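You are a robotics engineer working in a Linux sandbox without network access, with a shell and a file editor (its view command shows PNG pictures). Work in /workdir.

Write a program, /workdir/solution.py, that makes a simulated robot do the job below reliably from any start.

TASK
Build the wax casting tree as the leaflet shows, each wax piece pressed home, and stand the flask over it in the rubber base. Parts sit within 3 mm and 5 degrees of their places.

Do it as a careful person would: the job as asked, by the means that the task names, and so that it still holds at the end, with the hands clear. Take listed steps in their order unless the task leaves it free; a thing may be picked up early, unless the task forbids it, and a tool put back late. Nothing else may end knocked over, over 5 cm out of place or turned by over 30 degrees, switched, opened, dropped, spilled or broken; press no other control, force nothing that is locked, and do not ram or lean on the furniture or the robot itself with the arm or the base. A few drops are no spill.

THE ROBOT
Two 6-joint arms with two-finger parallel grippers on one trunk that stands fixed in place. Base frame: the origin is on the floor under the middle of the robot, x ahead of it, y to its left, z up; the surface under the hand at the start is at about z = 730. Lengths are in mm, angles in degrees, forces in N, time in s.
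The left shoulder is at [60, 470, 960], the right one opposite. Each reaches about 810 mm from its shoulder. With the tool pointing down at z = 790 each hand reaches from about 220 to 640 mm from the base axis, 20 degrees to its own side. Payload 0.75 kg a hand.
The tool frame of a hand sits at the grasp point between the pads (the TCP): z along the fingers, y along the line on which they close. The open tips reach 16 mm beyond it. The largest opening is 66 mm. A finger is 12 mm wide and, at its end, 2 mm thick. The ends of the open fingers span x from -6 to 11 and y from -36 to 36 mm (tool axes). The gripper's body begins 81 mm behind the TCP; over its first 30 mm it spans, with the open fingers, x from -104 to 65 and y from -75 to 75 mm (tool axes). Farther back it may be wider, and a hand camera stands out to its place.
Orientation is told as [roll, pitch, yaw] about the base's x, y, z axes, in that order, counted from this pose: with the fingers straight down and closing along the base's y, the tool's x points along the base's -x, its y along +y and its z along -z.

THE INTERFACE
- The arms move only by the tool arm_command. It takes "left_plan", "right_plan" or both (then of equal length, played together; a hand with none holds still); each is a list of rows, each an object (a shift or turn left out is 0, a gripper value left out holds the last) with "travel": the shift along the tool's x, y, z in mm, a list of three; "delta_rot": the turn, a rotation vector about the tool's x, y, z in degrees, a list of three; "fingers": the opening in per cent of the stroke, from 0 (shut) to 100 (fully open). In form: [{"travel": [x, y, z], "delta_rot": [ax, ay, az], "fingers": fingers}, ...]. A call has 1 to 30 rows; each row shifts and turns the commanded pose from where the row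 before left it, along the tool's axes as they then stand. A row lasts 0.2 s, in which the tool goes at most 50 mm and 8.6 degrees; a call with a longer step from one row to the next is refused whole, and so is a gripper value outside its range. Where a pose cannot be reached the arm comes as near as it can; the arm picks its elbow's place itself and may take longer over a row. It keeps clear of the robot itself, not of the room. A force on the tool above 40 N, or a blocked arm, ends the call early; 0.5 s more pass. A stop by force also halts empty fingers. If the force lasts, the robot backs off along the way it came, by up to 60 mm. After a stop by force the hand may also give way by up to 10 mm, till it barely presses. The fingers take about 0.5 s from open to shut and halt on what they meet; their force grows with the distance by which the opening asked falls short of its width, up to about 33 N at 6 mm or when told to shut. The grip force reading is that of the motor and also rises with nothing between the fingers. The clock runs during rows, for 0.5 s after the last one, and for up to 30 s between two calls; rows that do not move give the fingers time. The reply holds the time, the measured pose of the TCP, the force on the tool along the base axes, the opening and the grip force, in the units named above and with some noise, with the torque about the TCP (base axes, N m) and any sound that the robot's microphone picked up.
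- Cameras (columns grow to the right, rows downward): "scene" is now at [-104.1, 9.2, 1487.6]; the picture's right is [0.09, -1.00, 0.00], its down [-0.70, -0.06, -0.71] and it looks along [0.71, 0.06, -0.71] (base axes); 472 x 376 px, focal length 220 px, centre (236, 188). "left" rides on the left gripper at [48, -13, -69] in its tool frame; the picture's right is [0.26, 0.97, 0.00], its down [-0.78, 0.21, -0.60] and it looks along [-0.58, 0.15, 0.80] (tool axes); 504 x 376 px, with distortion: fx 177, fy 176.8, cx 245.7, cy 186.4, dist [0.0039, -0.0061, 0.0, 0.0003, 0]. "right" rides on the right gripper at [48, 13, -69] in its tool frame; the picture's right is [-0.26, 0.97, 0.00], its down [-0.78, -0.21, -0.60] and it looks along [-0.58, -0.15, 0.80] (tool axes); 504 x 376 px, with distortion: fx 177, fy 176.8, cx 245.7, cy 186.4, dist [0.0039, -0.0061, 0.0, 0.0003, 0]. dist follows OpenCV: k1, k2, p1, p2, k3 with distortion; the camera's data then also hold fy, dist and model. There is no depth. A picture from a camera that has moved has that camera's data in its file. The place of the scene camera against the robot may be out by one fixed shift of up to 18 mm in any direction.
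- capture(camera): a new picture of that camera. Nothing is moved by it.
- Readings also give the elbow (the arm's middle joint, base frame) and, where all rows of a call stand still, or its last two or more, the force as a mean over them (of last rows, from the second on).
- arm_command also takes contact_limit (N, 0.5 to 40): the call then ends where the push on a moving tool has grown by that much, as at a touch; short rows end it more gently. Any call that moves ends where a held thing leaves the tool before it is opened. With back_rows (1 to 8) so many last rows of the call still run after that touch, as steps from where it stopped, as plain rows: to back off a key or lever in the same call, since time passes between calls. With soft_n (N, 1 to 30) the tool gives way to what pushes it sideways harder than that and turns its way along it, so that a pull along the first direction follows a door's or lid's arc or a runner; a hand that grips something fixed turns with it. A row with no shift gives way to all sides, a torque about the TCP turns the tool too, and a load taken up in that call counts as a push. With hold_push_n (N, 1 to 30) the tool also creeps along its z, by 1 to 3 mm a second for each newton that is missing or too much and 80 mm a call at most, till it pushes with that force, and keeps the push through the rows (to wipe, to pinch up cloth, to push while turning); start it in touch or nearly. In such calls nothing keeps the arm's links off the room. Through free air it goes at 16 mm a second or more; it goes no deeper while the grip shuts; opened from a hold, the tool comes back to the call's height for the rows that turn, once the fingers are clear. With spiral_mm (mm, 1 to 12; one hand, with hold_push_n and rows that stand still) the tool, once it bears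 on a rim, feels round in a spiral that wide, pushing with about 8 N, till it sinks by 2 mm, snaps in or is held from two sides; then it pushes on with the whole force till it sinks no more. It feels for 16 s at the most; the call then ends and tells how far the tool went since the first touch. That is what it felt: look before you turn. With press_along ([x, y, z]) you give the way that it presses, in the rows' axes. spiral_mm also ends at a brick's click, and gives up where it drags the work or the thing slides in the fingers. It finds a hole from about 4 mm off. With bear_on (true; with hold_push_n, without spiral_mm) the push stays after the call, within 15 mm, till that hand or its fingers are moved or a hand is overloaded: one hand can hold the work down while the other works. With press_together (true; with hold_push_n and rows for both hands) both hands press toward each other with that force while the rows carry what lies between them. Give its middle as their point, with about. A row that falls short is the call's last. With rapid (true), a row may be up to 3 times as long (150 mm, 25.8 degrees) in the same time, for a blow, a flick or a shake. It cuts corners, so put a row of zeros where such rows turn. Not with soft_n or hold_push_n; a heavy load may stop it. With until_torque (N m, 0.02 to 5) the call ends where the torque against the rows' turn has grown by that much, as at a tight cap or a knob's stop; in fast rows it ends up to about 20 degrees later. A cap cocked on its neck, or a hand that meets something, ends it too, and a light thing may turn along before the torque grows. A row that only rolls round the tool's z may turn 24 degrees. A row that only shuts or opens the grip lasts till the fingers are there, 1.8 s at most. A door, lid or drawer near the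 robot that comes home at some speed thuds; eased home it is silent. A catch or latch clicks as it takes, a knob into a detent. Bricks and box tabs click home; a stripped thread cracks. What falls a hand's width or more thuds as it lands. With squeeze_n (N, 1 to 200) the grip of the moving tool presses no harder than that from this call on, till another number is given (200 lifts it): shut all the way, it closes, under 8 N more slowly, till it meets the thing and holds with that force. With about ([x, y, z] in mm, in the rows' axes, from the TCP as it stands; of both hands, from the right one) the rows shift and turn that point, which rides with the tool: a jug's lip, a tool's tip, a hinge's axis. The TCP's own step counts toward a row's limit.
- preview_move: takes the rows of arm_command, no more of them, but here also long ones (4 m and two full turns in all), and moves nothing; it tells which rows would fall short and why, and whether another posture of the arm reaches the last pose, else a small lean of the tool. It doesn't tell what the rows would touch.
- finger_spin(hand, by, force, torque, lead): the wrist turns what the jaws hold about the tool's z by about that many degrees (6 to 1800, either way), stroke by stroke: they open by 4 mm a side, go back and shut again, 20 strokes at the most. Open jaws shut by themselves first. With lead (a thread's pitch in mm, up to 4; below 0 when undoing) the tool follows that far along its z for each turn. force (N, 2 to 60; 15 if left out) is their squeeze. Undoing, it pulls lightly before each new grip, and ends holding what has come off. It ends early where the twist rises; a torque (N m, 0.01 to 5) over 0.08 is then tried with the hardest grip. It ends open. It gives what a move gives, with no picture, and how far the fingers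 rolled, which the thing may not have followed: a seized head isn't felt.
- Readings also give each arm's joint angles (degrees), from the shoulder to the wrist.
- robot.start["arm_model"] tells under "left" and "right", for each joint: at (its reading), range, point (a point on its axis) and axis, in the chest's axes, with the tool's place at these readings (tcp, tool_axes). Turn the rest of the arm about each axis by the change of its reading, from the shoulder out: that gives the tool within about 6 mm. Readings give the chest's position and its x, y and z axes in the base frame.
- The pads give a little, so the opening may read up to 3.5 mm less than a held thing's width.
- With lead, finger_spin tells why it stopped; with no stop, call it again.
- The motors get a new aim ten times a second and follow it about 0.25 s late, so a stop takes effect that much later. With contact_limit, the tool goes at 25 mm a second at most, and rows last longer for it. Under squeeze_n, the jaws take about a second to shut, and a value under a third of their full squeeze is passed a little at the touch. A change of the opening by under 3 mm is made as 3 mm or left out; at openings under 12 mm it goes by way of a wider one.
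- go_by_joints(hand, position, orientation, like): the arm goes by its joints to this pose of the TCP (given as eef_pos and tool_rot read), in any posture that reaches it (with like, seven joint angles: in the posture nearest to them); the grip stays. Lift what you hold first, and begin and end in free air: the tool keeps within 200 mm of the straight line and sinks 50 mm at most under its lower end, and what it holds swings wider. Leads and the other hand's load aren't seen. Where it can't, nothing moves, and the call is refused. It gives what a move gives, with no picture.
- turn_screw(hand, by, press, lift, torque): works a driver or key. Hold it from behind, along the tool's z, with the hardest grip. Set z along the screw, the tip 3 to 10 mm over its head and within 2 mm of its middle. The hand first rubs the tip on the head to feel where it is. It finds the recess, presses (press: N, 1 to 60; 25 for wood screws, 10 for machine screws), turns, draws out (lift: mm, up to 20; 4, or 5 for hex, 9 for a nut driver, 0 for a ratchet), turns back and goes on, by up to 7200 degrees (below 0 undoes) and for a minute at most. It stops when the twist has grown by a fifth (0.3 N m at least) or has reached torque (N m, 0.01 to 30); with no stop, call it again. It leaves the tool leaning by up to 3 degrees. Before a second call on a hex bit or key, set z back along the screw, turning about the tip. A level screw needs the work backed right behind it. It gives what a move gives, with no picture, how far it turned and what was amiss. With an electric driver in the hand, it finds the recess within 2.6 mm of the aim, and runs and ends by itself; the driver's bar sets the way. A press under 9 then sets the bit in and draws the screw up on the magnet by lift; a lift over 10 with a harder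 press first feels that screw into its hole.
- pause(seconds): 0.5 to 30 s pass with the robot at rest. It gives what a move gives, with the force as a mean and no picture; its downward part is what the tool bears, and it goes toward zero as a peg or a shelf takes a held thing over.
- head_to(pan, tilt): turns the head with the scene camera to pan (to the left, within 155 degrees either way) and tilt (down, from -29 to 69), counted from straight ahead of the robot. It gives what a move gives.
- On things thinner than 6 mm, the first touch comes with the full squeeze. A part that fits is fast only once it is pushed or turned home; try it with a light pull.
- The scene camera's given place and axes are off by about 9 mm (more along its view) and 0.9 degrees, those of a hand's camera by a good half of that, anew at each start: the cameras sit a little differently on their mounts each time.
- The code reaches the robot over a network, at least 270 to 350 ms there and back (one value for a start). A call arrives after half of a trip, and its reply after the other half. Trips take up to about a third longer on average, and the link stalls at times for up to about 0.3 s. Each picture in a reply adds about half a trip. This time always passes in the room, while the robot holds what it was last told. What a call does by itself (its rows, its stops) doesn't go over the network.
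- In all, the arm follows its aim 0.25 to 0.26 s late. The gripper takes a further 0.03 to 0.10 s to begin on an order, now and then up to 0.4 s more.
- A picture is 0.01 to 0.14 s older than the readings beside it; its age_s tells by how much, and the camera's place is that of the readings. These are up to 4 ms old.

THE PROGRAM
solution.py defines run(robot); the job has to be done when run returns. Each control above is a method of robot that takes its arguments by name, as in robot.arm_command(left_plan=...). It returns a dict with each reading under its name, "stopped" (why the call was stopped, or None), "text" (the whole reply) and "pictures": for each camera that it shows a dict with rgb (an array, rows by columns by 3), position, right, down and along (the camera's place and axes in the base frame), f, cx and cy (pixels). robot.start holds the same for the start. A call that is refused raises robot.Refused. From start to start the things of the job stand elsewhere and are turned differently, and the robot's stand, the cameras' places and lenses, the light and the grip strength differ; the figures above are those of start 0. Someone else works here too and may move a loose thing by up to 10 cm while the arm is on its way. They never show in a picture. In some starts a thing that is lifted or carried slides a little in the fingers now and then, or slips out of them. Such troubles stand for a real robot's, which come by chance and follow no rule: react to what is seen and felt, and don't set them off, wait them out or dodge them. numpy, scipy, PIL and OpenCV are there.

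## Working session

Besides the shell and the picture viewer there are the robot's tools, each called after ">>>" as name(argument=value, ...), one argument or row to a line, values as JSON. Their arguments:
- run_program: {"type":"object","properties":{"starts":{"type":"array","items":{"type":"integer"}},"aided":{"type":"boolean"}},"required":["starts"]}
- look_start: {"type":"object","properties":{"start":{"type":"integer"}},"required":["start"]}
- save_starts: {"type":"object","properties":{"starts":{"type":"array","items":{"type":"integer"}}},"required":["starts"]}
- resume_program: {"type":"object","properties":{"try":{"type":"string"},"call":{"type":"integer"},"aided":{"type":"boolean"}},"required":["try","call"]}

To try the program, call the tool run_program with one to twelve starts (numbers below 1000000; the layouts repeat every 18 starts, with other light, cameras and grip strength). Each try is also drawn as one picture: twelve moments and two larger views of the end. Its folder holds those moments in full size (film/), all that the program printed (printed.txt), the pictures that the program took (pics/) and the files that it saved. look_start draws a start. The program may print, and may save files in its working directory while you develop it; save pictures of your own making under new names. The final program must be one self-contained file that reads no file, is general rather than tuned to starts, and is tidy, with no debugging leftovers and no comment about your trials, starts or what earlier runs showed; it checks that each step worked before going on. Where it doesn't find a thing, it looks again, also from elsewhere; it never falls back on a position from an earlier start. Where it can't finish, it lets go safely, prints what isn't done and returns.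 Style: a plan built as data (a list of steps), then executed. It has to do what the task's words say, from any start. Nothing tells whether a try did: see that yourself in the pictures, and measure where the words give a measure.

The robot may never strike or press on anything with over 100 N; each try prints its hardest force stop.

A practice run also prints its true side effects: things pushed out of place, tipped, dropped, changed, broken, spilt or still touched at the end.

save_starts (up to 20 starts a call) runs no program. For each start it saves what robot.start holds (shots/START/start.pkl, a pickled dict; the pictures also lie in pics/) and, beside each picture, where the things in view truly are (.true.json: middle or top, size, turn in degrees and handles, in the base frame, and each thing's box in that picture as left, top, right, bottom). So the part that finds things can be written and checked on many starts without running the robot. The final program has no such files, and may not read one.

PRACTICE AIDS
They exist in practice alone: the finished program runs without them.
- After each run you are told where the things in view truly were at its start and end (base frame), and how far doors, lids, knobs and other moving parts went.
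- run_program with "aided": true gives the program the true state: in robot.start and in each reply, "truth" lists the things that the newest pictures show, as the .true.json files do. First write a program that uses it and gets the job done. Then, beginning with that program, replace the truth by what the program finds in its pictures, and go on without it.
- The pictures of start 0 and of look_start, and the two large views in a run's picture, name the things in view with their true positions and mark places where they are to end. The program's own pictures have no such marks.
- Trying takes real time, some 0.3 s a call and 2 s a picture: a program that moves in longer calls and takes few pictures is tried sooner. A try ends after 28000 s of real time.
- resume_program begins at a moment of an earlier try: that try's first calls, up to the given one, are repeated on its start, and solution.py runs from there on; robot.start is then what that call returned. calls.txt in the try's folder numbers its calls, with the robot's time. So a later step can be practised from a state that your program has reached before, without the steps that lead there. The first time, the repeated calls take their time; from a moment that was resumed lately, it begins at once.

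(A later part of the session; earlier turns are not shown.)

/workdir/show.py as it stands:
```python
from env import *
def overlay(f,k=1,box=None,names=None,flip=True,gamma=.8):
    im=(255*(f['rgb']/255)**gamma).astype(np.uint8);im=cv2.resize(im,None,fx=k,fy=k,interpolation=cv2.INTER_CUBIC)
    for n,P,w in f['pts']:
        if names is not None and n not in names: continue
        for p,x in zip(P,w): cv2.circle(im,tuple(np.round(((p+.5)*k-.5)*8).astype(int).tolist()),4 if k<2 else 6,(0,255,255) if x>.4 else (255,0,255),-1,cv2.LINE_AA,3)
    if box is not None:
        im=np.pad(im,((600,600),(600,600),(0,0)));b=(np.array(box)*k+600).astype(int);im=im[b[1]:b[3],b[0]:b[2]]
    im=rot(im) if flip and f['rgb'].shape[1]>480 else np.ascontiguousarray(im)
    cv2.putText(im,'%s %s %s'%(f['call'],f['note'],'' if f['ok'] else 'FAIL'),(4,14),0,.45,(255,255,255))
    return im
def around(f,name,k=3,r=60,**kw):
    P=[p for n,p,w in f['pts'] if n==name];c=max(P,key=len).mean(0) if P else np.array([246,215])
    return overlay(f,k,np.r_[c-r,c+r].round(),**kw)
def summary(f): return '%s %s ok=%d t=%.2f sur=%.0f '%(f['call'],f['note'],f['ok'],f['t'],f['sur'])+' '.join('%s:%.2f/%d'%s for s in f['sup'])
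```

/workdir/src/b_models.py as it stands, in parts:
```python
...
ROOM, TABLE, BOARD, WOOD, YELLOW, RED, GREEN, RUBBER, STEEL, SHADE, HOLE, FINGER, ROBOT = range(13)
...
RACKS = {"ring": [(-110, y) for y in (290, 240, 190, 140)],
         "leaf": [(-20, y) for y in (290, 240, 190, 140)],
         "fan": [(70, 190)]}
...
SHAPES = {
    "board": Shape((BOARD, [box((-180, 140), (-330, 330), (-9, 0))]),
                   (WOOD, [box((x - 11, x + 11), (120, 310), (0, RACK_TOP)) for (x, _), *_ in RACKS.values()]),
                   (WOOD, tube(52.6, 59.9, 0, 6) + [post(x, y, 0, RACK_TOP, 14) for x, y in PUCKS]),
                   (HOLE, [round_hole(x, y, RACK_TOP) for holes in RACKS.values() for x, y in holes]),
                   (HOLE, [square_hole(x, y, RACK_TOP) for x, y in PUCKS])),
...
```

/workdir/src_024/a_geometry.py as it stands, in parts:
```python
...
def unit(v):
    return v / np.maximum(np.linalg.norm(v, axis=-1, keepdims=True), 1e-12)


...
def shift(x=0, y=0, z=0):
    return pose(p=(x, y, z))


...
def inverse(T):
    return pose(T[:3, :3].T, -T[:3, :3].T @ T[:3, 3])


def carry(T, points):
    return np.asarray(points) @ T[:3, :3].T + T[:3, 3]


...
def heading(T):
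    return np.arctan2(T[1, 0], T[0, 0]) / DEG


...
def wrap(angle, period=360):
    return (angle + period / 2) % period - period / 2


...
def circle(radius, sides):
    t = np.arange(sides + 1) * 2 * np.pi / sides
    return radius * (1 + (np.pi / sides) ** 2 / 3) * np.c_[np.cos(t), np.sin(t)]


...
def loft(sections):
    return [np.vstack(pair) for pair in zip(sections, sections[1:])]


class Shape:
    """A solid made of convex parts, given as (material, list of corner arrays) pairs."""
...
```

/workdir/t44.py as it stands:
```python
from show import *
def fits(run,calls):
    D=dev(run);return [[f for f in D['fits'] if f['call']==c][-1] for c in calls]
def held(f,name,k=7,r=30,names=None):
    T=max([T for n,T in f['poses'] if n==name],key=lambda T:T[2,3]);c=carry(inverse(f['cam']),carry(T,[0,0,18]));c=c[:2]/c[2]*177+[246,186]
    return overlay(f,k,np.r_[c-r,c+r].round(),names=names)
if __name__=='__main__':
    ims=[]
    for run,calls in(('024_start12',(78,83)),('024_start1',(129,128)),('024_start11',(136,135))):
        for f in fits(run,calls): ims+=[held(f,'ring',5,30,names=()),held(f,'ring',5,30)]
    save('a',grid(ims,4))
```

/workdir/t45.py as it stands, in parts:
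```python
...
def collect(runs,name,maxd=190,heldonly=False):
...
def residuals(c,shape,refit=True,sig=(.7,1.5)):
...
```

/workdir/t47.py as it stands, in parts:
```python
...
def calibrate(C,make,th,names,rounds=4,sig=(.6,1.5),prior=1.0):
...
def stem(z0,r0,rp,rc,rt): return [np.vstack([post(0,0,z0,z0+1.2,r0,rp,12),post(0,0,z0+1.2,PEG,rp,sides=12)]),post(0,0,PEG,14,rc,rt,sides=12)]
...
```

```bash
cd /workdir; export OMP_NUM_THREADS=1 OPENBLAS_NUM_THREADS=1; cat > t55.py <<'E'
from t44 import *
def yaws(run):
    D=dev(run);last=None;row=[]
    for f in D['fits']:
        F=[T for n,T in f['poses'] if n=='finger']
        for h in(0,2):
            tip=(F[h][:3,3]+F[h+1][:3,3])/2;gap=np.linalg.norm(F[h][:3,3]-F[h+1][:3,3])
            for k,(n,T) in enumerate(f['poses']):
                if n in RACKS and np.linalg.norm(carry(T,[0,0,35])-tip)<16 and gap<30:
                    tr=[t for t in D['log'][f['call']][2].get('truth',[]) if n in t['name'] and np.linalg.norm(t['centre']-carry(T,SHAPES[n].middle))<13]
                    if not tr or (row and row[-1][0]==f['call']): continue
                    if last!=k and row: print(nm,' '.join(r[1] for r in row));row=[]
                    last=k;nm=n;tool=wrap(np.degrees(np.arctan2(F[h][1,1],F[h][0,1])),180)
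                    row.append((f['call'],'%s(t%.0f T%.0f e%.0f)'%('o' if gap>8 else '',tool,wrap(tr[0]['yaw']+90,180),wrap(heading(T),180))))
    print(nm,' '.join(r[1] for r in row))
if __name__=='__main__':
    for r in sys.argv[1:]: print(r);yaws(r)
E
python3 t55.py 025_start12 025_start1 024_start11| cut -c1-220
```

```text
025_start12Traceback (most recent call last):
  File "/workdir/t55.py", line 17, in <module>
    for r in sys.argv[1:]: print(r);yaws(r)
                                    ~~~~^^^
  File "/workdir/t55.py", line 7, in yaws
    tip=(F[h][:3,3]+F[h+1][:3,3])/2;gap=np.linalg.norm(F[h][:3,3]-F[h+1][:3,3])
         ~^^^
IndexError: list index out of range
```

```bash
cd /workdir; export OMP_NUM_THREADS=1 OPENBLAS_NUM_THREADS=1; sed -i 's/for h in(0,2):/for h in range(0,len(F)-1,2):/' t55.py; python3 t55.py 025_start12 025_start1 024_start11| cut -c1-200
```

```text
025_start12
ring o(t1 T0 e0) (t0 T0 e0) (t-1 T-1 e-2) (t-1 T-1 e-2) (t1 T0 e-2) (t1 T0 e-2)
ring o(t0 T0 e0) (t-0 T-1 e-0) (t-1 T-2 e-3) (t-1 T-2 e-3) (t0 T0 e-2) (t0 T0 e-2)
ring o(t-1 T0 e-2) (t-2 T-1 e-2) (t-2 T-2 e-3) (t-2 T-2 e-3) (t-2 T-1 e-3) (t-2 T-1 e-3)
ring o(t-1 T0 e-1) (t-1 T-1 e-2) (t-4 T-3 e-6) (t-4 T-3 e-6) (t-2 T-2 e-5) (t-2 T-2 e-4)
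leaf o(t5 T0 e5) (t5 T1 e5) (t-3 T-6 e-2) (t-3 T-6 e-2) (t-4 T-6 e-2) (t-4 T-6 e-2)
leaf o(t5 T0 e5) (t5 T1 e5) (t-3 T-6 e-3) (t-3 T-6 e-3) (t-3 T-6 e-3) (t-3 T-6 e-3)
leaf o(t6 T0 e6) (t6 T2 e6) (t-2 T-5 e-2) (t-2 T-5 e-2) (t-2 T-5 e-3) (t-2 T-5 e-3)
leaf o(t5 T0 e6) (t5 T1 e6) (t-1 T-5 e1) (t-1 T-5 e1) (t-3 T-6 e-1) (t-3 T-6 e-1)
fan o(t5 T0 e5) (t5 T1 e4) (t-2 T-5 e-2) (t-2 T-5 e-3) (t-2 T-5 e-2) (t-2 T-5 e-2)
025_start1
ring o(t-1 T0 e-1) (t-1 T0 e-1) (t-2 T-1 e-2) (t-2 T-1 e-3) (t-1 T0 e-2) (t-1 T0 e-2)
ring o(t-1 T0 e-1) (t-1 T0 e-1) (t-2 T-1 e-2) (t-2 T-1 e-3) (t-1 T0 e-2) (t-1 T0 e-2)
ring o(t-0 T0 e-0) (t-0 T0 e-1) (t-1 T0 e-2) (t-1 T0 e-2) (t-1 T0 e-2) (t-1 T0 e-2)
ring o(t-1 T0 e-1) (t-1 T0 e-1) (t-2 T-1 e-3) (t-2 T-1 e-3) (t-2 T-2 e-3) (t-2 T-1 e-3)
leaf o(t4 T0 e4) (t4 T1 e4) (t-3 T-5 e-2) (t-3 T-5 e-2) (t-3 T-5 e-2) (t-3 T-5 e-1)
leaf o(t4 T0 e4) (t4 T1 e4) (t-3 T-5 e-3) (t-3 T-5 e-3) (t-3 T-5 e-3) (t-3 T-5 e-2)
leaf o(t2 T0 e2) (t2 T1 e3) (t-4 T-5 e-3) (t-4 T-5 e-3) (t-3 T-5 e-3) (t-3 T-5 e-3)
leaf o(t2 T0 e3) (t3 T2 e3) (t-2 T-3 e-2) (t-2 T-3 e-2) (t-2 T-3 e-2) (t-2 T-3 e-2)
fan o(t3 T0 e3) (t3 T2 e3) (t-3 T-3 e-2) (t-3 T-3 e-1) (t-4 T-4 e-2) (t-3 T-4 e-1)
024_start11
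ring o(t0 T0 e-0) (t-0 T0 e0) (t-20 T-20 e-21) (t-20 T-20 e-20) (t-20 T-20 e-21) (t-20 T-20 e-20) (t-20 T-20 e-20) o(t-37 T-19 e-19) (t-37 T-38 e-38) (t1 T0 e-1) (t1 T0 e-1) (t1 T0 e-1) (t2 T1 e-0) (t
ring o(t-2 T0 e-2) (t-1 T-1 e-1) (t-1 T0 e-1) (t-1 T0 e-1) (t-1 T0 e-1) (t1 T1 e1) (t1 T1 e1)
ring o(t1 T0 e1) (t1 T1 e1) (t-1 T-1 e-0) (t-1 T-1 e-1) (t-1 T-1 e-1) (t0 T0 e-1) (t0 T0 e-1)
ring o(t-8 T0 e1) (t-8 T-9 e-9) (t0 T-1 e0) (t0 T0 e2) (t0 T0 e1) (t-1 T-2 e-0) (t-1 T-2 e-0)
```

```bash
cd /workdir; export OMP_NUM_THREADS=1 OPENBLAS_NUM_THREADS=1; cat > t50.py <<'E'
from t47 import *
def blade2(ws,zs):
    def make(th,k,top,*w):
        return Shape((YELLOW,stem(0.08,1.8,1.96,3.54,1.95)+loft([np.c_[circle(1,12)[1:]*[th+k*(x-7),x],np.full(12,z)] for z,x in zip(list(zs)+[top],list(w)+[ws[-1]])])))
    return make
R=['025_start12','025_start1','024_start7','024_start11']
name=sys.argv[1]
prof={'leaf':[(13, 1.1), (16, 2.9), (20, 6.1), (25, 7.8), (30, 7.5), (35, 5.6), (39, 3.2), (43.4, 0.4)],'fan':[(13, 1.5), (18, 2.3), (24, 4.5), (30, 8), (35, 10.9), (38, 9), (40.5, 2.2)]}[name]
C=[]
for c in collect(R,name,175 if name=='leaf' else 200):
    Bd=c['f']['poses'][0][1];p=carry(inverse(Bd),c['T'][:3,3])
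    for x,y in RACKS[name]:
        if np.linalg.norm(p-(x,y,5))<1.5: c['T']=Bd@shift(x,y,5);C.append(c)
zs,ws=zip(*prof);mk=blade2(ws,zs[:-1]);th=[1.9,.05,zs[-1],*ws[:-1]];sh=mk(*th)
C.sort(key=lambda c:c['d']);C=[c for c in C[:300] if (r:=residuals(c,sh,sig=(.6,.1))) is not None and len(r['e'])>45 and (r['w']*(abs(r['epx'])<1)).mean()>.5][:60]
print(name,len(C),np.array([c['d'] for c in C[::5]]).round())
th=calibrate(C,mk,th,'th k top '+' '.join('w%d'%z for z in zs[:-1]),sig=(.6,.1),rounds=3)
for nm,sh in(('old',SHAPES[name]),('new',mk(*th))):
    out=[]
    for c in C:
        c.pop('T2',None);residuals(c,sh,sig=(.6,5));e=unit(carry(inverse(c['T']),c['f']['cam'][:3,3])-[0,0,25])
        out.append((np.degrees(np.arctan2(e[0],e[1])),heading(inverse(c['T'])@c['T2'])))
    out=np.array(out);out[:,0]=wrap(out[:,0],180);print(nm,' '.join('%.0f:%.1f'%tuple(o) for o in out[np.argsort(out[:,0])][::2]))
E
(timeout 570 python3 t50.py fan > o1.txt 2>&1 &) ; timeout 570 python3 t50.py leaf; cat o1.txt
```

```text
leaf 53 [ 97. 104. 109. 116. 137. 142. 142. 144. 145. 147. 147.]
53 views rms 0.354 swell -0.01 th=2.13(0.01) k=0.11(0.01) top=43.35(0.04) w13=0.33(0.08) w16=3.27(0.04) w20=6.46(0.03) w25=8.08(0.03) w30=7.79(0.03) w35=6.12(0.03) w39=3.68(0.05)
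old -50:8.9 -50:9.8 -49:6.2 -49:8.0 -48:6.2 -48:8.2 -47:8.2 -45:7.5 -44:9.0 -15:3.4 -14:5.8 -13:3.8 -13:5.5 -12:3.0 -12:3.5 -12:4.5 -11:5.2 -11:5.4 -11:3.9 -10:5.1 -9:2.1 -7:5.6 45:-6.9 46:-9.0 49:-6.1 50:-8.4 70:-2.6
new -50:-2.0 -50:-1.5 -49:-2.4 -49:-3.4 -48:-1.7 -48:-3.1 -47:-1.8 -45:-1.9 -44:-2.5 -15:-4.1 -14:0.2 -13:-2.3 -13:0.3 -12:-2.4 -12:-2.3 -12:1.9 -11:1.0 -11:0.7 -11:-0.5 -10:0.9 -9:-1.4 -7:4.0 45:1.4 46:2.6 49:3.9 50:3.1 70:3.1
fan 31 [100. 117. 131. 153. 159. 180. 196.]
31 views rms 0.342 swell 0.04 th=1.99(0.02) k=0.01(0.01) top=40.66(0.05) w13=1.46(0.05) w18=2.50(0.04) w24=4.52(0.04) w30=7.61(0.04) w35=10.54(0.04) w38=9.57(0.05)
old -70:-1.3 -69:0.3 -66:3.2 -51:3.4 -51:4.9 -48:10.6 -48:8.3 -39:7.8 -36:8.7 -31:5.9 -13:6.9 -10:4.4 -8:4.3 22:-6.5 69:-5.1 75:-1.4
new -70:3.9 -69:-1.6 -66:-0.1 -51:-0.8 -51:-1.5 -48:0.7 -48:0.2 -39:-2.6 -36:-0.1 -31:-1.7 -13:1.6 -10:1.7 -8:1.3 22:1.5 69:1.2 75:0.9
```

```bash
cd /workdir; for r in 025_start1 025_start26 025_start32; do echo "### $r"; grep -v "STASH" runs/$r/trace.txt | cut -c1-250 | sed -n '/stand the flask/,$p' | head -32; done
```

```text
### 025_start1
[355 1104s] === step 9 stand the flask in the base cpu 368
[355 1104s] PICK right flask at [  41.5 -157.6    0.5] tilt 20 askew 0 to [ 0.  0. 10.]  cpu 368
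[358 1121s]   confirm flask sup 0.64/109 moved [ 0.  -0.  -0.1 -0.  -0.  -0. ] sur 12
[360 1127s]   confirm flask sup 0.60/138 moved [-0.  0. -0. -0.  0. -0.] sur 14
[362 1133s]   confirm flask sup 0.51/170 moved [ 0.  0. -0. -0. -0. -0.] sur 9
[365 1144s]  shut: off [-0.7  0.5 -0.4  0.1  0.4 -0.1] gap 2.2 F [-1. -0. -0.]
[367 1147s]   study [(367, 0, 8), (367, 1, 10), (367, 1, 5)] sup 0.52/132 at [152.7  39.2   6.5  -2.4   2.4 -49.8] sd [0.29 0.24 0.28] slip [-0.1  0.  -1.3  3.4 -1.2 -1.7]
[367 1147s]  held: gap 2.2 slip [-0.1  0.  -1.3  3.4 -1.2 -1.7] F [-0. -0. -5.]
[371 1182s]   observer True [-179.    6.   50.] own [-74. -61. 337.]
[373 1182s]   study [(372, 0, 17), (373, 1, 2), (372, 0, 17), (373, 1, 1)] sup 0.51/205 at [  3.6  -3.7 137.3  -1.1  -0.9   0.7] sd [0.28 0.33 0.44] slip [-0.8  0.2 -1.1  4.  -1.2 -0.8]
[376 1203s]   study [(375, 0, 17), (376, 1, 1), (375, 0, 16), (376, 1, 0)] sup 0.51/208 at [  1.   -1.1 105.8  -0.3  -0.3   0.4] sd [0.3  0.31 0.42] slip [-0.9  0.1 -1.8  4.  -1.2 -0.4]
[379 1222s]   study [(378, 1, 19), (379, 1, 5)] sup 0.53/226 at [ 1.6 -3.8 66.6 -0.6 -0.8  0.1] sd [0.18 0.25 0.25] slip [-1.1  0.1 -1.6  3.9 -1.4 -0.2]
[382 1240s]   study [(381, 1, 9), (382, 1, 4)] sup 0.64/242 at [ 4.  -3.6 10.  -0.5 -0.5 -0.8] sd [0.12 0.19 0.14] slip [-0.8  0.2 -1.5  3.8 -2.4 -0.9]
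[382 1240s]   lower False (4.0 -3.6|10.0|1)
[385 1258s]   study [(384, 1, 2), (385, 1, 8)] sup 0.61/241 at [ 3.9 -3.2  9.3 -0.4 -0.6 -0.7] sd [0.16 0.23 0.15] slip [-0.7  0.2 -1.6  3.8 -2.2 -1.3]
[388 1278s]   study [(387, 1, 2), (388, 1, 9)] sup 0.62/250 at [ 5.5 -4.7 11.7 -0.3 -0.5 -0.1] sd [0.14 0.21 0.14] slip [-0.6  0.2 -1.8  3.3 -3.4 -1.2]
[391 1294s]   study [(390, 1, 4), (391, 1, 5)] sup 0.65/234 at [ 4.3 -5.2  9.3 -1.3 -0.8 -0.3] sd [0.13 0.19 0.14] slip [-0.6  0.2 -1.9  3.7 -3.4 -1.4]
[391 1294s]   lower False (4.3 -5.2|9.3|-2)
[394 1308s]   study [(393, 1, 1), (394, 1, 6)] sup 0.62/238 at [ 3.5 -4.3  8.9 -1.1 -0.6 -0.5] sd [0.16 0.22 0.16] slip [-0.4  0.1 -1.9  3.3 -3.7 -1.4]
[397 1326s]   study [(396, 1, 1), (397, 1, 13)] sup 0.57/237 at [ 5.4 -6.5 13.4 -1.4 -0.9  0.1] sd [0.15 0.23 0.15] slip [-0.4  0.1 -2.   3.  -4.3 -1.2]
[400 1344s]   study [(399, 1, 1), (400, 1, 2)] sup 0.66/229 at [ 3.1 -3.5 13.  -0.7 -0.4 -0.4] sd [0.14 0.2  0.14] slip [-0.5  0.2 -1.9  3.  -4.6 -1.3]
[407 1368s]   lower True (3.1 -3.5|13.0|-4) (0.7 -2.7|12.3|-2) (0.6 -1.1|10.7|-1) (0.8 -0.8|10.6|-5) (0.6 -0.6|10.9|-5) (0.4 -0.6|11.0|-4) (0.3 -0.4|11.0|-4) (0.6 -0.4|8.5|-0)
[408 1371s]   enter False 4~: (2.3 -3.3|-1.8|1) []
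[411 1373s]   study [(410, 1, 3), (411, 1, 5)] sup 0.60/194 at [ 1.4 -1.  -1.7  0.7 -0.3 -0.3] sd [0.17 0.25 0.17] slip [-0.6  0.3 -2.2  1.8 -5.8 -1.2]
[415 1394s]   confirm flask sup 0.43/180 moved [ 0.3 -0.2 -0.   0.4  0.3  1.3] sur 5
[415 1394s]  released flask at [ -0.1  -0.2  -0.    0.6  -0.1 -89.4] sup 0.43/180 base [-1.2 -0.9  0.1  0.   0.1 -1. ]
[415 1394s] === step 10 take the hands clear cpu 553
[415 1394s]   TROUBLE the left arm finds no free way
### 025_start26
[24 82s] === step 2 stand the flask in the base cpu 25
[24 82s] PICK right flask at [   8.7 -221.2    0.1] tilt 20 askew 0 to [ 0.  0. 10.]  cpu 25
[26 92s]   confirm flask sup 0.73/85 moved [-0.3 -0.2  0.1 -0.1  0.   0. ] sur 5
[28 98s]   confirm flask sup 0.65/143 moved [-0.2 -0.   0.2 -0.1  0.  -0. ] sur 6
[30 106s]   confirm flask sup 0.58/157 moved [-0.   0.1  0.1  0.   0.  -0. ] sur 4
[32 114s]  shut: off [ 0.6  0.4  0.2 -0.7 -0.1  0. ] gap 2.9 F [-5. -1. -1.]
[34 117s]   study [(34, 1, 5)] sup 0.54/133 at [-112.8  195.7    6.5    1.5   -3.5   46. ] sd [0.87 0.38 0.45] slip [ 0.2  0.  -0.4  1.8 -0.1 -0.1]
[34 117s]  held: gap 2.9 slip [ 0.2  0.  -0.4  1.8 -0.1 -0.1] F [ 7.  2. -4.]
[36 135s]   observer True [-151.   85.   41.] own [-83. -22. 319.]
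[38 135s]   study [(37, 1, 11), (38, 1, 14), (37, 1, 2), (38, 1, 4), (37, 1, 2), (38, 1, 4)] sup 0.40/201 at [  1.    3.9 128.1   1.6  -0.6  -3. ] sd [0.31 0.23 0.21] slip [ 2.3  0.3 -0.3  1.9 -0.2 -3. ]
[41 155s]   study [(40, 1, 4), (41, 1, 5), (40, 1, 3), (41, 1, 6), (40, 1, 0), (41, 1, 5)] sup 0.49/192 at [ 1.6  5.8 93.3  1.9 -1.   2.2] sd [0.24 0.18 0.17] slip [ 0.4  0.1 -0.2  2.2 -0.2 -0.6]
[44 176s]   study [(43, 1, 2), (44, 1, 2)] sup 0.53/212 at [ 1.6  4.8 61.3  1.5 -0.5  0.1] sd [0.22 0.16 0.15] slip [ 0.3  0.1 -0.4  2.2 -0.2 -0.5]
[47 188s]   study [(46, 1, 6), (47, 1, 10)] sup 0.61/219 at [ 1.9  4.6  8.5  1.9 -0.7 -0.3] sd [0.19 0.15 0.15] slip [ 0.3  0.1 -0.5  2.7  0.8 -0.6]
[47 188s]   lower False (1.9 4.6|8.5|6)
[50 200s]   study [(49, 1, 2), (50, 1, 3)] sup 0.60/235 at [ 2.5  4.7  9.1  1.9 -0.6  0.4] sd [0.24 0.2  0.14] slip [ 0.4  0.1 -0.4  2.   0.8 -0.5]
[53 212s]   study [(52, 1, 2), (53, 1, 3)] sup 0.62/241 at [ 4.8  7.1 12.7  1.9 -1.   1.2] sd [0.23 0.18 0.14] slip [ 0.3  0.  -0.7  1.8 -0.4 -0.3]
[56 226s]   study [(55, 1, 1), (56, 1, 2)] sup 0.62/239 at [ 0.9  4.5  9.3  1.  -0.2 -0.2] sd [0.21 0.17 0.14] slip [ 0.3  0.  -0.5  1.7 -0.4 -0.3]
[56 226s]   lower False (0.9 4.5|9.3|-4)
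[59 237s]   study [(58, 1, 1), (59, 1, 1)] sup 0.64/241 at [ 2.2  4.7  9.3  1.  -0.5 -0.1] sd [0.23 0.2  0.14] slip [ 0.2  0.1 -0.5  1.6 -0.4 -0.3]
[62 250s]   study [(61, 1, 1), (62, 1, 3)] sup 0.55/235 at [ 3.9  7.4 12.1  1.7 -1.   0.2] sd [0.23 0.18 0.14] slip [ 0.2  0.1 -0.5  1.8 -0.5 -0.1]
[65 261s]   study [(64, 1, 1), (65, 1, 1)] sup 0.62/235 at [ 2.1  4.1 10.6  1.  -0.5 -0.1] sd [0.2  0.17 0.13] slip [ 0.2  0.1 -0.5  1.8 -0.4 -0.1]
[68 276s]   lower True (2.1 4.1|10.6|-3) (-0.2 2.9|12.3|-4) (-0.3 1.6|10.4|-1) (-0.6 1.1|10.2|-2)
[69 280s]   enter False 4~: (-1.1 4.6|-1.9|3) []
[72 282s]   study [(71, 1, 5), (72, 1, 5)] sup 0.60/182 at [-0.6  0.5 -1.9 -0.5 -0.2  1. ] sd [0.23 0.19 0.15] slip [-0.   0.2 -0.5  1.7 -1.9 -0.1]
[76 300s]   confirm flask sup 0.71/194 moved [-0.5  1.  -0.4 -0.3 -0.  -1.1] sur 14
[76 300s]  released flask at [ -0.1  -0.4  -0.3  -0.1  -0.4 150.6] sup 0.71/194 base [-0.3 -0.7 -0.  -0.1  0.1 -4.3]
[76 300s] === step 3 take the hands clear cpu 164
### 025_start32
[25 83s] === step 2 stand the flask in the base cpu 24
[25 83s] PICK right flask at [  68.4 -280.8   -0.5] tilt 20 askew 0 to [ 0.  0. 10.]  cpu 24
[27 93s]   confirm flask sup 0.89/94 moved [ 0.2  0.   0.3 -0.   0.  -0.1] sur 4
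[29 98s]   confirm flask sup 0.74/110 moved [ 0.1 -0.1  0.4 -0.  -0.  -0. ] sur 5
[31 104s]   confirm flask sup 0.71/137 moved [-0.1 -0.1  0.  -0.   0.   0. ] sur 1
[34 112s]  shut: off [ 0.6 -0.1 -0.  -0.5  0.1  0.1] gap 2.7 F [-7. -1. -1.]
[36 116s]   study [(36, 1, 5)] sup 0.85/87 at [-63.6 287.3   6.7   0.9   0.3  15.2] sd [1.01 0.36 0.52] slip [ 0.3 -0.3  0.1 -1.5 -1.   2. ]
[36 116s]  held: gap 2.7 slip [ 0.3 -0.3  0.1 -1.5 -1.   2. ] F [-4. -0. -7.]
[38 129s]   observer True [-54. 170.  50.] own [-39. -52. 329.]
[40 129s]   study [(39, 1, 19), (40, 1, 7)] sup 0.62/108 at [ -0.2   4.3 134.1   1.8  -0.5   0.3] sd [0.31 0.47 0.3 ] slip [ 0.5 -0.1 -0.3 -2.  -0.7  2.3]
[43 138s]   study [(42, 1, 6), (43, 1, 2)] sup 0.69/96 at [-0.5  3.6 94.   1.8 -0.5  0.2] sd [0.23 0.34 0.2 ] slip [ 0.6 -0.1 -0.2 -2.  -0.7  2.5]
[46 147s]   study [(45, 1, 4), (46, 1, 2)] sup 0.67/111 at [ 0.6  3.6 64.6  1.2 -0.2  0.3] sd [0.2  0.25 0.16] slip [ 0.6 -0.1 -0.1 -2.1 -0.9  2.7]
[49 159s]   study [(48, 1, 7), (49, 1, 8)] sup 0.74/124 at [ 1.4  2.8  8.8  1.3 -0.8  0.2] sd [0.19 0.22 0.15] slip [ 0.5 -0.2 -0.  -2.6 -0.1  2.7]
[49 159s]   lower False (1.4 2.8|8.8|5)
[52 170s]   study [(51, 1, 3), (52, 1, 2)] sup 0.78/134 at [ 1.1  3.2  9.4  1.1 -1.2 -0.3] sd [0.31 0.28 0.14] slip [ 0.7 -0.2  0.1 -1.8  0.2  2.5]
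[55 182s]   study [(54, 1, 3), (55, 1, 2)] sup 0.73/122 at [ 0.7  5.7 12.9  1.3 -0.8 -0.3] sd [0.28 0.24 0.14] slip [ 0.6 -0.2 -0.  -1.6 -1.   2.4]
[58 192s]   study [(57, 1, 5), (58, 1, 5)] sup 0.72/125 at [ 1.6  5.2  9.5  1.4 -0.4  0.5] sd [0.26 0.22 0.14] slip [ 0.6 -0.2 -0.1 -2.  -0.9  2.5]
[58 192s]   lower False (1.6 5.2|9.5|-3)
[61 204s]   study [(60, 1, 4), (61, 1, 1)] sup 0.67/134 at [ 2.7  5.8  9.6  1.1 -0.6  0.3] sd [0.35 0.28 0.13] slip [ 0.5 -0.2  0.  -1.4 -1.1  2.2]
[64 217s]   study [(63, 1, 2), (64, 1, 4)] sup 0.72/114 at [ 4.3 10.9 12.   2.1 -0.6  0.8] sd [0.33 0.29 0.14] slip [ 0.6 -0.1 -0.2 -1.6 -1.8  2.4]
[67 228s]   study [(66, 1, 1), (67, 1, 4)] sup 0.76/127 at [ 0.5  2.5 15.3  0.8 -0.1  0.3] sd [0.27 0.23 0.13] slip [ 0.5 -0.1 -0.1 -1.7 -1.8  2.4]
[69 241s]   lower True (0.5 2.5|15.3|-7) (0.8 -0.9|13.0|-2) (0.7 0.5|8.8|-2)
[70 245s]   enter True 4~: (1.2 3.0|-2.3|2) []
[74 252s]   confirm flask sup 0.80/95 moved [-0.1  0.2 -0.3 -0.1  0.2  0.5] sur 11
[74 252s]  released flask at [   0.1   -0.1   -0.3    0.2    0.2 -179.2] sup 0.80/95 base [-0.3 -0.7 -0.  -0.   0.1  0.6]
[74 252s] === step 3 take the hands clear cpu 116
```

```bash
cd /workdir; ls; wc -l src/*; cat mk.sh; cat src/a_geometry* src/b_models*
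```

```text
ba.py
dev.py
e1.py
e2.py
e3.py
e4.py
e5.py
e6.py
ed.py
env.py
fake.py
fing.pkl
fits12.pkl
fits30.pkl
kin.py
kit0.py
lib0.py
lib1.py
mk.sh
o1.txt
o2.txt
pics
runs
sf.py
shots
show.py
solution.py
src
src_024
st
start0
t1.pkl
t1.py
t10.py
t11.py
t12.py
t13.py
t14.py
t15.py
t16.py
t17.py
t18.py
t19.py
t2.pkl
t2.py
t20.py
t21.py
t22.py
t23.py
t24.py
t25.py
t3.py
t30.py
t31.py
t32.py
t33.py
t34.py
t35.py
t36.py
t4.py
t40.py
t41.py
t42.py
t42b.py
t43.py
t44.py
t45.py
t46.py
t47.py
t48.py
t49.py
t5.py
t50.py
t51.py
t52.py
t53.py
t54.py
t55.py
t6.py
t7.py
t8.py
t9.py
tools.py
v
vis.py
x1.py
x10.py
x11.py
x12.py
x2.py
x3.py
x4.py
x5.py
x6.py
x7.py
x8.py
x9.py
xk.py
xk_old.py
xt.py
  204 src/a_geometry.py
   86 src/b_models.py
   93 src/c_belief.py
  230 src/d_vision.py
  327 src/e_arm.py
   59 src/f_world.py
  135 src/g_motion.py
  234 src/h_search.py
  190 src/i_grasp.py
  202 src/j_handle.py
   75 src/k_job.py
 1835 total
#!/bin/bash
# usage: mk.sh [experiment.py]  -> solution.py with the dev wrapper ; mk.sh final -> clean
cd /workdir
if [ "$1" = final ]; then cat src/*.py > solution.py; else cat src/*.py xk.py $1 dev.py > solution.py; fi
python3 -c "import ast;ast.parse(open('solution.py').read())" && wc -l solution.py
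"""Builds the wax casting tree and stands the flask over it.

Every thing is a solid model whose outline is fitted to the camera pictures. One Kalman filter
holds the places of the things together with the errors of the arms and of the cameras.
Lengths are in mm and joint angles in degrees.
"""
import functools
import itertools

import cv2
import numpy as np
from scipy.linalg import block_diag
from scipy.spatial import ConvexHull
from scipy.spatial.distance import cdist
from scipy.spatial.transform import Rotation

# ------------------------------------------------------------------------------------ geometry

EX, EY, EZ = np.eye(3)
DEG = np.pi / 180


class Trouble(Exception):
    """A step could not be done."""


def unit(v):
    return v / np.maximum(np.linalg.norm(v, axis=-1, keepdims=True), 1e-12)


def skew(v):
    return np.array([[0, -v[2], v[1]], [v[2], 0, -v[0]], [-v[1], v[0], 0]])


def turn(vector):
    """The rotation matrix of a rotation vector in radians."""
    angle = max(np.linalg.norm(vector), 1e-12)
    K = skew(np.asarray(vector) / angle)
    return np.eye(3) + np.sin(angle) * K + (1 - np.cos(angle)) * K @ K


def pose(R=np.eye(3), p=(0, 0, 0)):
    T = np.eye(4)
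    T[:3, :3], T[:3, 3] = R, p
    return T


def shift(x=0, y=0, z=0):
    return pose(p=(x, y, z))


def spin(degrees, axis=EZ):
    return pose(turn(axis * degrees * DEG))


def inverse(T):
    return pose(T[:3, :3].T, -T[:3, :3].T @ T[:3, 3])


def carry(T, points):
    return np.asarray(points) @ T[:3, :3].T + T[:3, 3]


def twist(x):
    return pose(turn(x[3:]), x[:3])


def untwist(T):
    return np.r_[T[:3, 3], Rotation.from_matrix(T[:3, :3]).as_rotvec()]


def adjoint(T):
    R = T[:3, :3]
    return np.block([[R, skew(T[:3, 3]) @ R], [np.zeros((3, 3)), R]])


def between(A, B, share):
    return A @ twist(share * untwist(inverse(A) @ B))


def heading(T):
    return np.arctan2(T[1, 0], T[0, 0]) / DEG


def angle_between(a, b):
    return np.arccos(np.clip(unit(a) @ unit(b), -1, 1)) / DEG


def wrap(angle, period=360):
    return (angle + period / 2) % period - period / 2


def spread(mm, degrees):
    """Six standard deviations of a pose; each argument is one number or three."""
    return np.r_[np.ones(3) * mm, np.ones(3) * degrees * DEG]


def box(*ranges):
    return np.array(list(itertools.product(*ranges)), float)


def circle(radius, sides):
    t = np.arange(sides + 1) * 2 * np.pi / sides
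    return radius * (1 + (np.pi / sides) ** 2 / 3) * np.c_[np.cos(t), np.sin(t)]


def rod(a, b, radius, end_radius=None, sides=16):
    a, b = np.array(a, float), np.array(b, float)
    along = unit(b - a)
    across = unit(np.cross(along, EY if abs(along[1]) < 0.9 else EX))
    rim = circle(1, sides)[1:] @ [across, np.cross(along, across)]
    return np.vstack([a + radius * rim, b + (end_radius or radius) * rim])


def post(x, y, low, high, radius, end_radius=None, sides=16):
    return rod([x, y, low], [x, y, high], radius, end_radius, sides)


def lathe(section, sides):
    """The convex pieces of a ring whose section is given as (radius, z) corners."""
    rims = np.array([np.c_[circle(r, sides), np.full(sides + 1, z)] for r, z in section])
    return [rims[:, i:i + 2].reshape(-1, 3) for i in range(sides)]


def tube(inner, outer, low, high, sides=36):
    return lathe(list(itertools.product((inner, outer), (low, high))), sides)


def loft(sections):
    return [np.vstack(pair) for pair in zip(sections, sections[1:])]


class Shape:
    """A solid made of convex parts, given as (material, list of corner arrays) pairs."""

    def __init__(self, *groups):
        self.parts = [corners for _, parts in groups for corners in parts]
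        self.material = np.array([material for material, parts in groups for _ in parts])
        planes, balls, edges = [], [], []
        for number, corners in enumerate(self.parts):
            hull = ConvexHull(corners)
            normals = hull.equations[:, :3]
            planes.append(hull.equations[np.unique(hull.equations.round(4) + 0.0, axis=0, return_index=True)[1]])
            middle = (corners.min(0) + corners.max(0)) / 2
            balls.append([*middle, np.linalg.norm(corners - middle, axis=1).max()])
            edges += [[*corners[face[i - 1]], *corners[face[i - 2]], *normals[f], *normals[other], number]
                      for f, face in enumerate(hull.simplices) for i, other in enumerate(hull.neighbors[f])
                      if other > f and normals[f] @ normals[other] < 0.99999]
        most = max(map(len, planes))
        self.planes = np.array([np.vstack([p, np.tile(p[0], (most - len(p), 1))]) for p in planes])
        self.balls, self.edges = np.array(balls), np.array(edges)
        self.corners = np.vstack(self.parts)
        self.middle, self.half = (self.corners.min(0) + self.corners.max(0)) / 2, np.ptp(self.corners, axis=0) / 2
        self.radius = np.linalg.norm(self.corners - self.middle, axis=1).max()
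        cells = np.round(self.corners / (2 + self.radius / 12))
        self.probes = self.corners[np.unique(cells + 0.0, axis=0, return_index=True)[1]]

    def cast(self, eye, rays):
        """Distance, material and surface normal where each ray first meets the solid."""
        offset, radius = self.balls[:, :3] - eye, self.balls[:, 3]
        along = rays @ offset.T
        ray, part = np.nonzero(((offset ** 2).sum(1) - along ** 2 < radius ** 2) & (along > -radius))
        slope = np.einsum("nfj,nj->nf", self.planes[part, :, :3], rays[ray])
        slope[np.abs(slope) < 1e-9] = 1e-9
        cross = -(self.planes @ np.r_[eye, 1])[part] / slope
        entries = np.where(slope < 0, cross, -1e9)
        entry = entries.max(1)
        hit = np.flatnonzero((entry > 0) & (entry < np.where(slope > 0, cross, 1e9).min(1)))
        hit = hit[np.argsort(-entry[hit])]
        return ray[hit], entry[hit], self.material[part[hit]], self.planes[part[hit], entries[hit].argmax(1), :3]

    def outline(self, eye, step):
        """Points on the outline and the creases, a given angle apart, with their outward normals."""
        a, b, first, second = np.split(self.edges[:, :12], 4, axis=1)
        front, other = ((eye - a) * first).sum(1) > 0, ((eye - a) * second).sum(1) > 0
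        keep = (front != other) | (front & ((first * second).sum(1) < 0.5))
        a, b, outward, part = a[keep], b[keep], (first + second)[keep], self.edges[keep, 12].astype(int)
        length = np.linalg.norm(unit(a - eye) - unit(b - eye), axis=1) / step
        ends = np.r_[0, np.cumsum(length)]
        at = np.arange(0.5, ends[-1])
        i = np.searchsorted(ends, at) - 1
        points = a[i] + ((at - ends[i]) / length[i])[:, None] * (b - a)[i]
        normals = unit(np.cross((b - a)[i], points - eye))
        normals *= np.sign((normals * outward[i]).sum(1) + 1e-9)[:, None]
        return points, normals, self.material[part[i]]

    def filling(self, step):
        """A grid of points that fills the solid."""
        grid = self.middle + box(*[np.arange(step / 2 - half, half, step) for half in self.half])
        return grid[np.any([(grid @ p[:, :3].T + p[:, 3]).max(1) < 0 for p in self.planes], axis=0)]

    def clearance(self, points, radii, within):
        """A lower bound of the distance between the solid and a set of balls."""
        near = (np.abs(points - self.middle) - self.half).max(1) - radii < within
        if not near.any():
            return within
        points, radii = points[near], radii[near]
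        rough = np.linalg.norm(points[:, None] - self.balls[:, :3], axis=2) - self.balls[:, 3]
        i, part = np.nonzero(rough - radii[:, None] < within)
        planes = self.planes[part]
        distance = (np.einsum("nfj,nj->nf", planes[..., :3], points[i]) + planes[..., 3]).max(1)
        return (np.maximum(distance, rough[i, part]) - radii[i]).min(initial=within)


# -------------------------------------------------------------------------------------- models

ROOM, TABLE, BOARD, WOOD, YELLOW, RED, GREEN, RUBBER, STEEL, SHADE, HOLE, FINGER, ROBOT = range(13)
# How each material looks beside the board: log(R/G), log(G/B) and a share of log brightness.
LOOKS = np.array([[-0.15, -0.15, 0.2], [-0.05, 0.1, 0.25], [0, 0, 0], [0.15, 0.2, 0.1], [0.05, 0.7, 0.15],
                  [0.9, -0.15, -0.1], [-0.9, 0.25, 0.05], [-0.25, -0.25, -0.35], [-0.08, -0.08, -0.15],
                  [-0.08, -0.08, -0.45], [0, 0, -0.7], [-0.25, -0.25, -0.35], [-0.25, -0.25, -0.35]])

PEG = 9.0
BOSS_TOP, BASE_FLOOR, RACK_TOP = 22.0, 10.0, 14.0
RED_TOP, RED_CUP_TOP, GREEN_TOP, GREEN_CUP_TOP = 45.5, 29.2, 53.5, 40.5
RED_CUPS = [(27, 0), (0, 27), (-27, 0), (0, -27)]
GREEN_CUPS = [(17.7, 17.7), (-17.7, 17.7), (-17.7, -17.7), (17.7, -17.7)]
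RACKS = {"ring": [(-110, y) for y in (290, 240, 190, 140)],
         "leaf": [(-20, y) for y in (290, 240, 190, 140)],
         "fan": [(70, 190)]}
LOOSE = ("red", "green", "flask")
PUCKS = [(-105, -135), (-105, -225)]
FLASK_RADIUS, FLASK_BORE, FLASK_HEIGHT = 44.3, 42.3, 140.0
FLASK_HOLES = [(angle + 15 * (row % 2), 30 + 20 * row) for row in range(5) for angle in range(0, 360, 30)]


def round_hole(x, y, z):
    return post(x, y, z - 0.1, z + 0.05, 2.2, sides=12)


def square_hole(x, y, z):
    return box((x - 3.1, x + 3.1), (y - 3.1, y + 3.1), (z - 0.1, z + 0.05))


def tier(colour, trunk, hole, cups, cup_top):
    low = cup_top - 12.5
    return Shape((colour, [box((-2.7, 2.7), (-2.7, 2.7), (0, PEG)), *trunk]),
                 (colour, [post(x, y, low, cup_top, 5.1) for x, y in cups]),
                 (colour, [rod([0, 0, low - 4.7], [x, y, low + 0.5], 2.3, sides=8) for x, y in cups]),
                 (HOLE, [hole] + [round_hole(x, y, cup_top) for x, y in cups]))


def flat_piece(sections):
    stem = [post(0, 0, 0.1, PEG, 1.85, 2, sides=12), post(0, 0, PEG, 14, 3.55, 1.95, sides=12)]
    return Shape((YELLOW, stem + loft(sections)))


def blade(widths):
    return flat_piece([box((-1, 1), (-1, 1), (1,)) * [min(1.85, 0.8 + 0.3 * width), width, z] for z, width in widths])


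def band():
    section = [(side * share, radius) for side in (-1, 1) for share, radius in ((0.7, 9.3), (1, 10.1), (0.65, 10.9))]
    return flat_piece([np.array([[x * (3.07 + 0.66 * z), radius * y, 24.9 + radius * z] for x, radius in section])
                       for y, z in circle(1, 20)])


def finger(side, grow=0.0):
    """One finger in the tool's frame, with the jaws shut."""
    sections = [(16 + grow, -1.2, 7.9, 1.1), (-20, -13.6, 15.4, 17.1), (-38, -19.6, 19.2, 24.4),
                (-48, -23, 28.1, 25.4), (-54, -25, 27.8, 26), (-60, -23.5, 23.2, 27.9), (-81, -17, 17, 26)]
    parts = loft([box((far - grow, near + grow), side * np.array([1.55 - 0.09 * z - grow, back + grow]), (z,))
                  for z, far, near, back in sections])
    return Shape((ROBOT if grow else FINGER, parts[:2]), (ROBOT, parts[2:]))


SHAPES = {
    "board": Shape((BOARD, [box((-180, 140), (-330, 330), (-9, 0))]),
                   (WOOD, [box((x - 11, x + 11), (120, 310), (0, RACK_TOP)) for (x, _), *_ in RACKS.values()]),
                   (WOOD, tube(52.6, 59.9, 0, 6) + [post(x, y, 0, RACK_TOP, 14) for x, y in PUCKS]),
                   (HOLE, [round_hole(x, y, RACK_TOP) for holes in RACKS.values() for x, y in holes]),
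                   (HOLE, [square_hole(x, y, RACK_TOP) for x, y in PUCKS])),
    "base": Shape((RUBBER, tube(45, 52, 0, 20) + [post(0, 0, 0, BASE_FLOOR, 48), post(0, 0, 0, BOSS_TOP, 12)]),
                  (HOLE, [square_hole(0, 0, BOSS_TOP)])),
    "red": tier(RED, [post(0, 0, PEG, RED_TOP, 5.9), post(0, 0, 34, RED_TOP, 6.8)],
                square_hole(0, 0, RED_TOP), RED_CUPS, RED_CUP_TOP),
    "green": tier(GREEN, [post(0, 0, PEG, GREEN_TOP, 5.9)], round_hole(0, 0, GREEN_TOP), GREEN_CUPS, GREEN_CUP_TOP),
    "ring": band(),
    "leaf": blade([(13, 1.1), (16, 2.9), (20, 6.1), (25, 7.8), (30, 7.5), (35, 5.6), (39, 3.2), (43.4, 0.4)]),
    "fan": blade([(13, 1.5), (18, 2.3), (24, 4.5), (30, 8), (35, 10.9), (38, 9), (40.5, 2.2)]),
    "flask": Shape((STEEL, tube(FLASK_BORE, FLASK_RADIUS, 0, FLASK_HEIGHT)),
                   (SHADE, tube(FLASK_BORE - 0.1, FLASK_BORE + 0.1, 0, FLASK_HEIGHT - 0.1)),
                   (HOLE, [carry(spin(angle), rod([FLASK_RADIUS, 0, z], [FLASK_RADIUS + 0.15, 0, z], 4.7, sides=10))
                           for angle, z in FLASK_HOLES])),
    "table": Shape((TABLE, [box((-215, 330), (-370, 900), (-40, -9))])),
    "leaflet": Shape((ROOM, [np.vstack([box((150, 230), (-330, 330), (-9,)), box((200, 230), (-330, 330), (265,))])])),
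    "platform": Shape((ROBOT, [box((-300, 203), (-630, 630), (755, 835))])),
}
```

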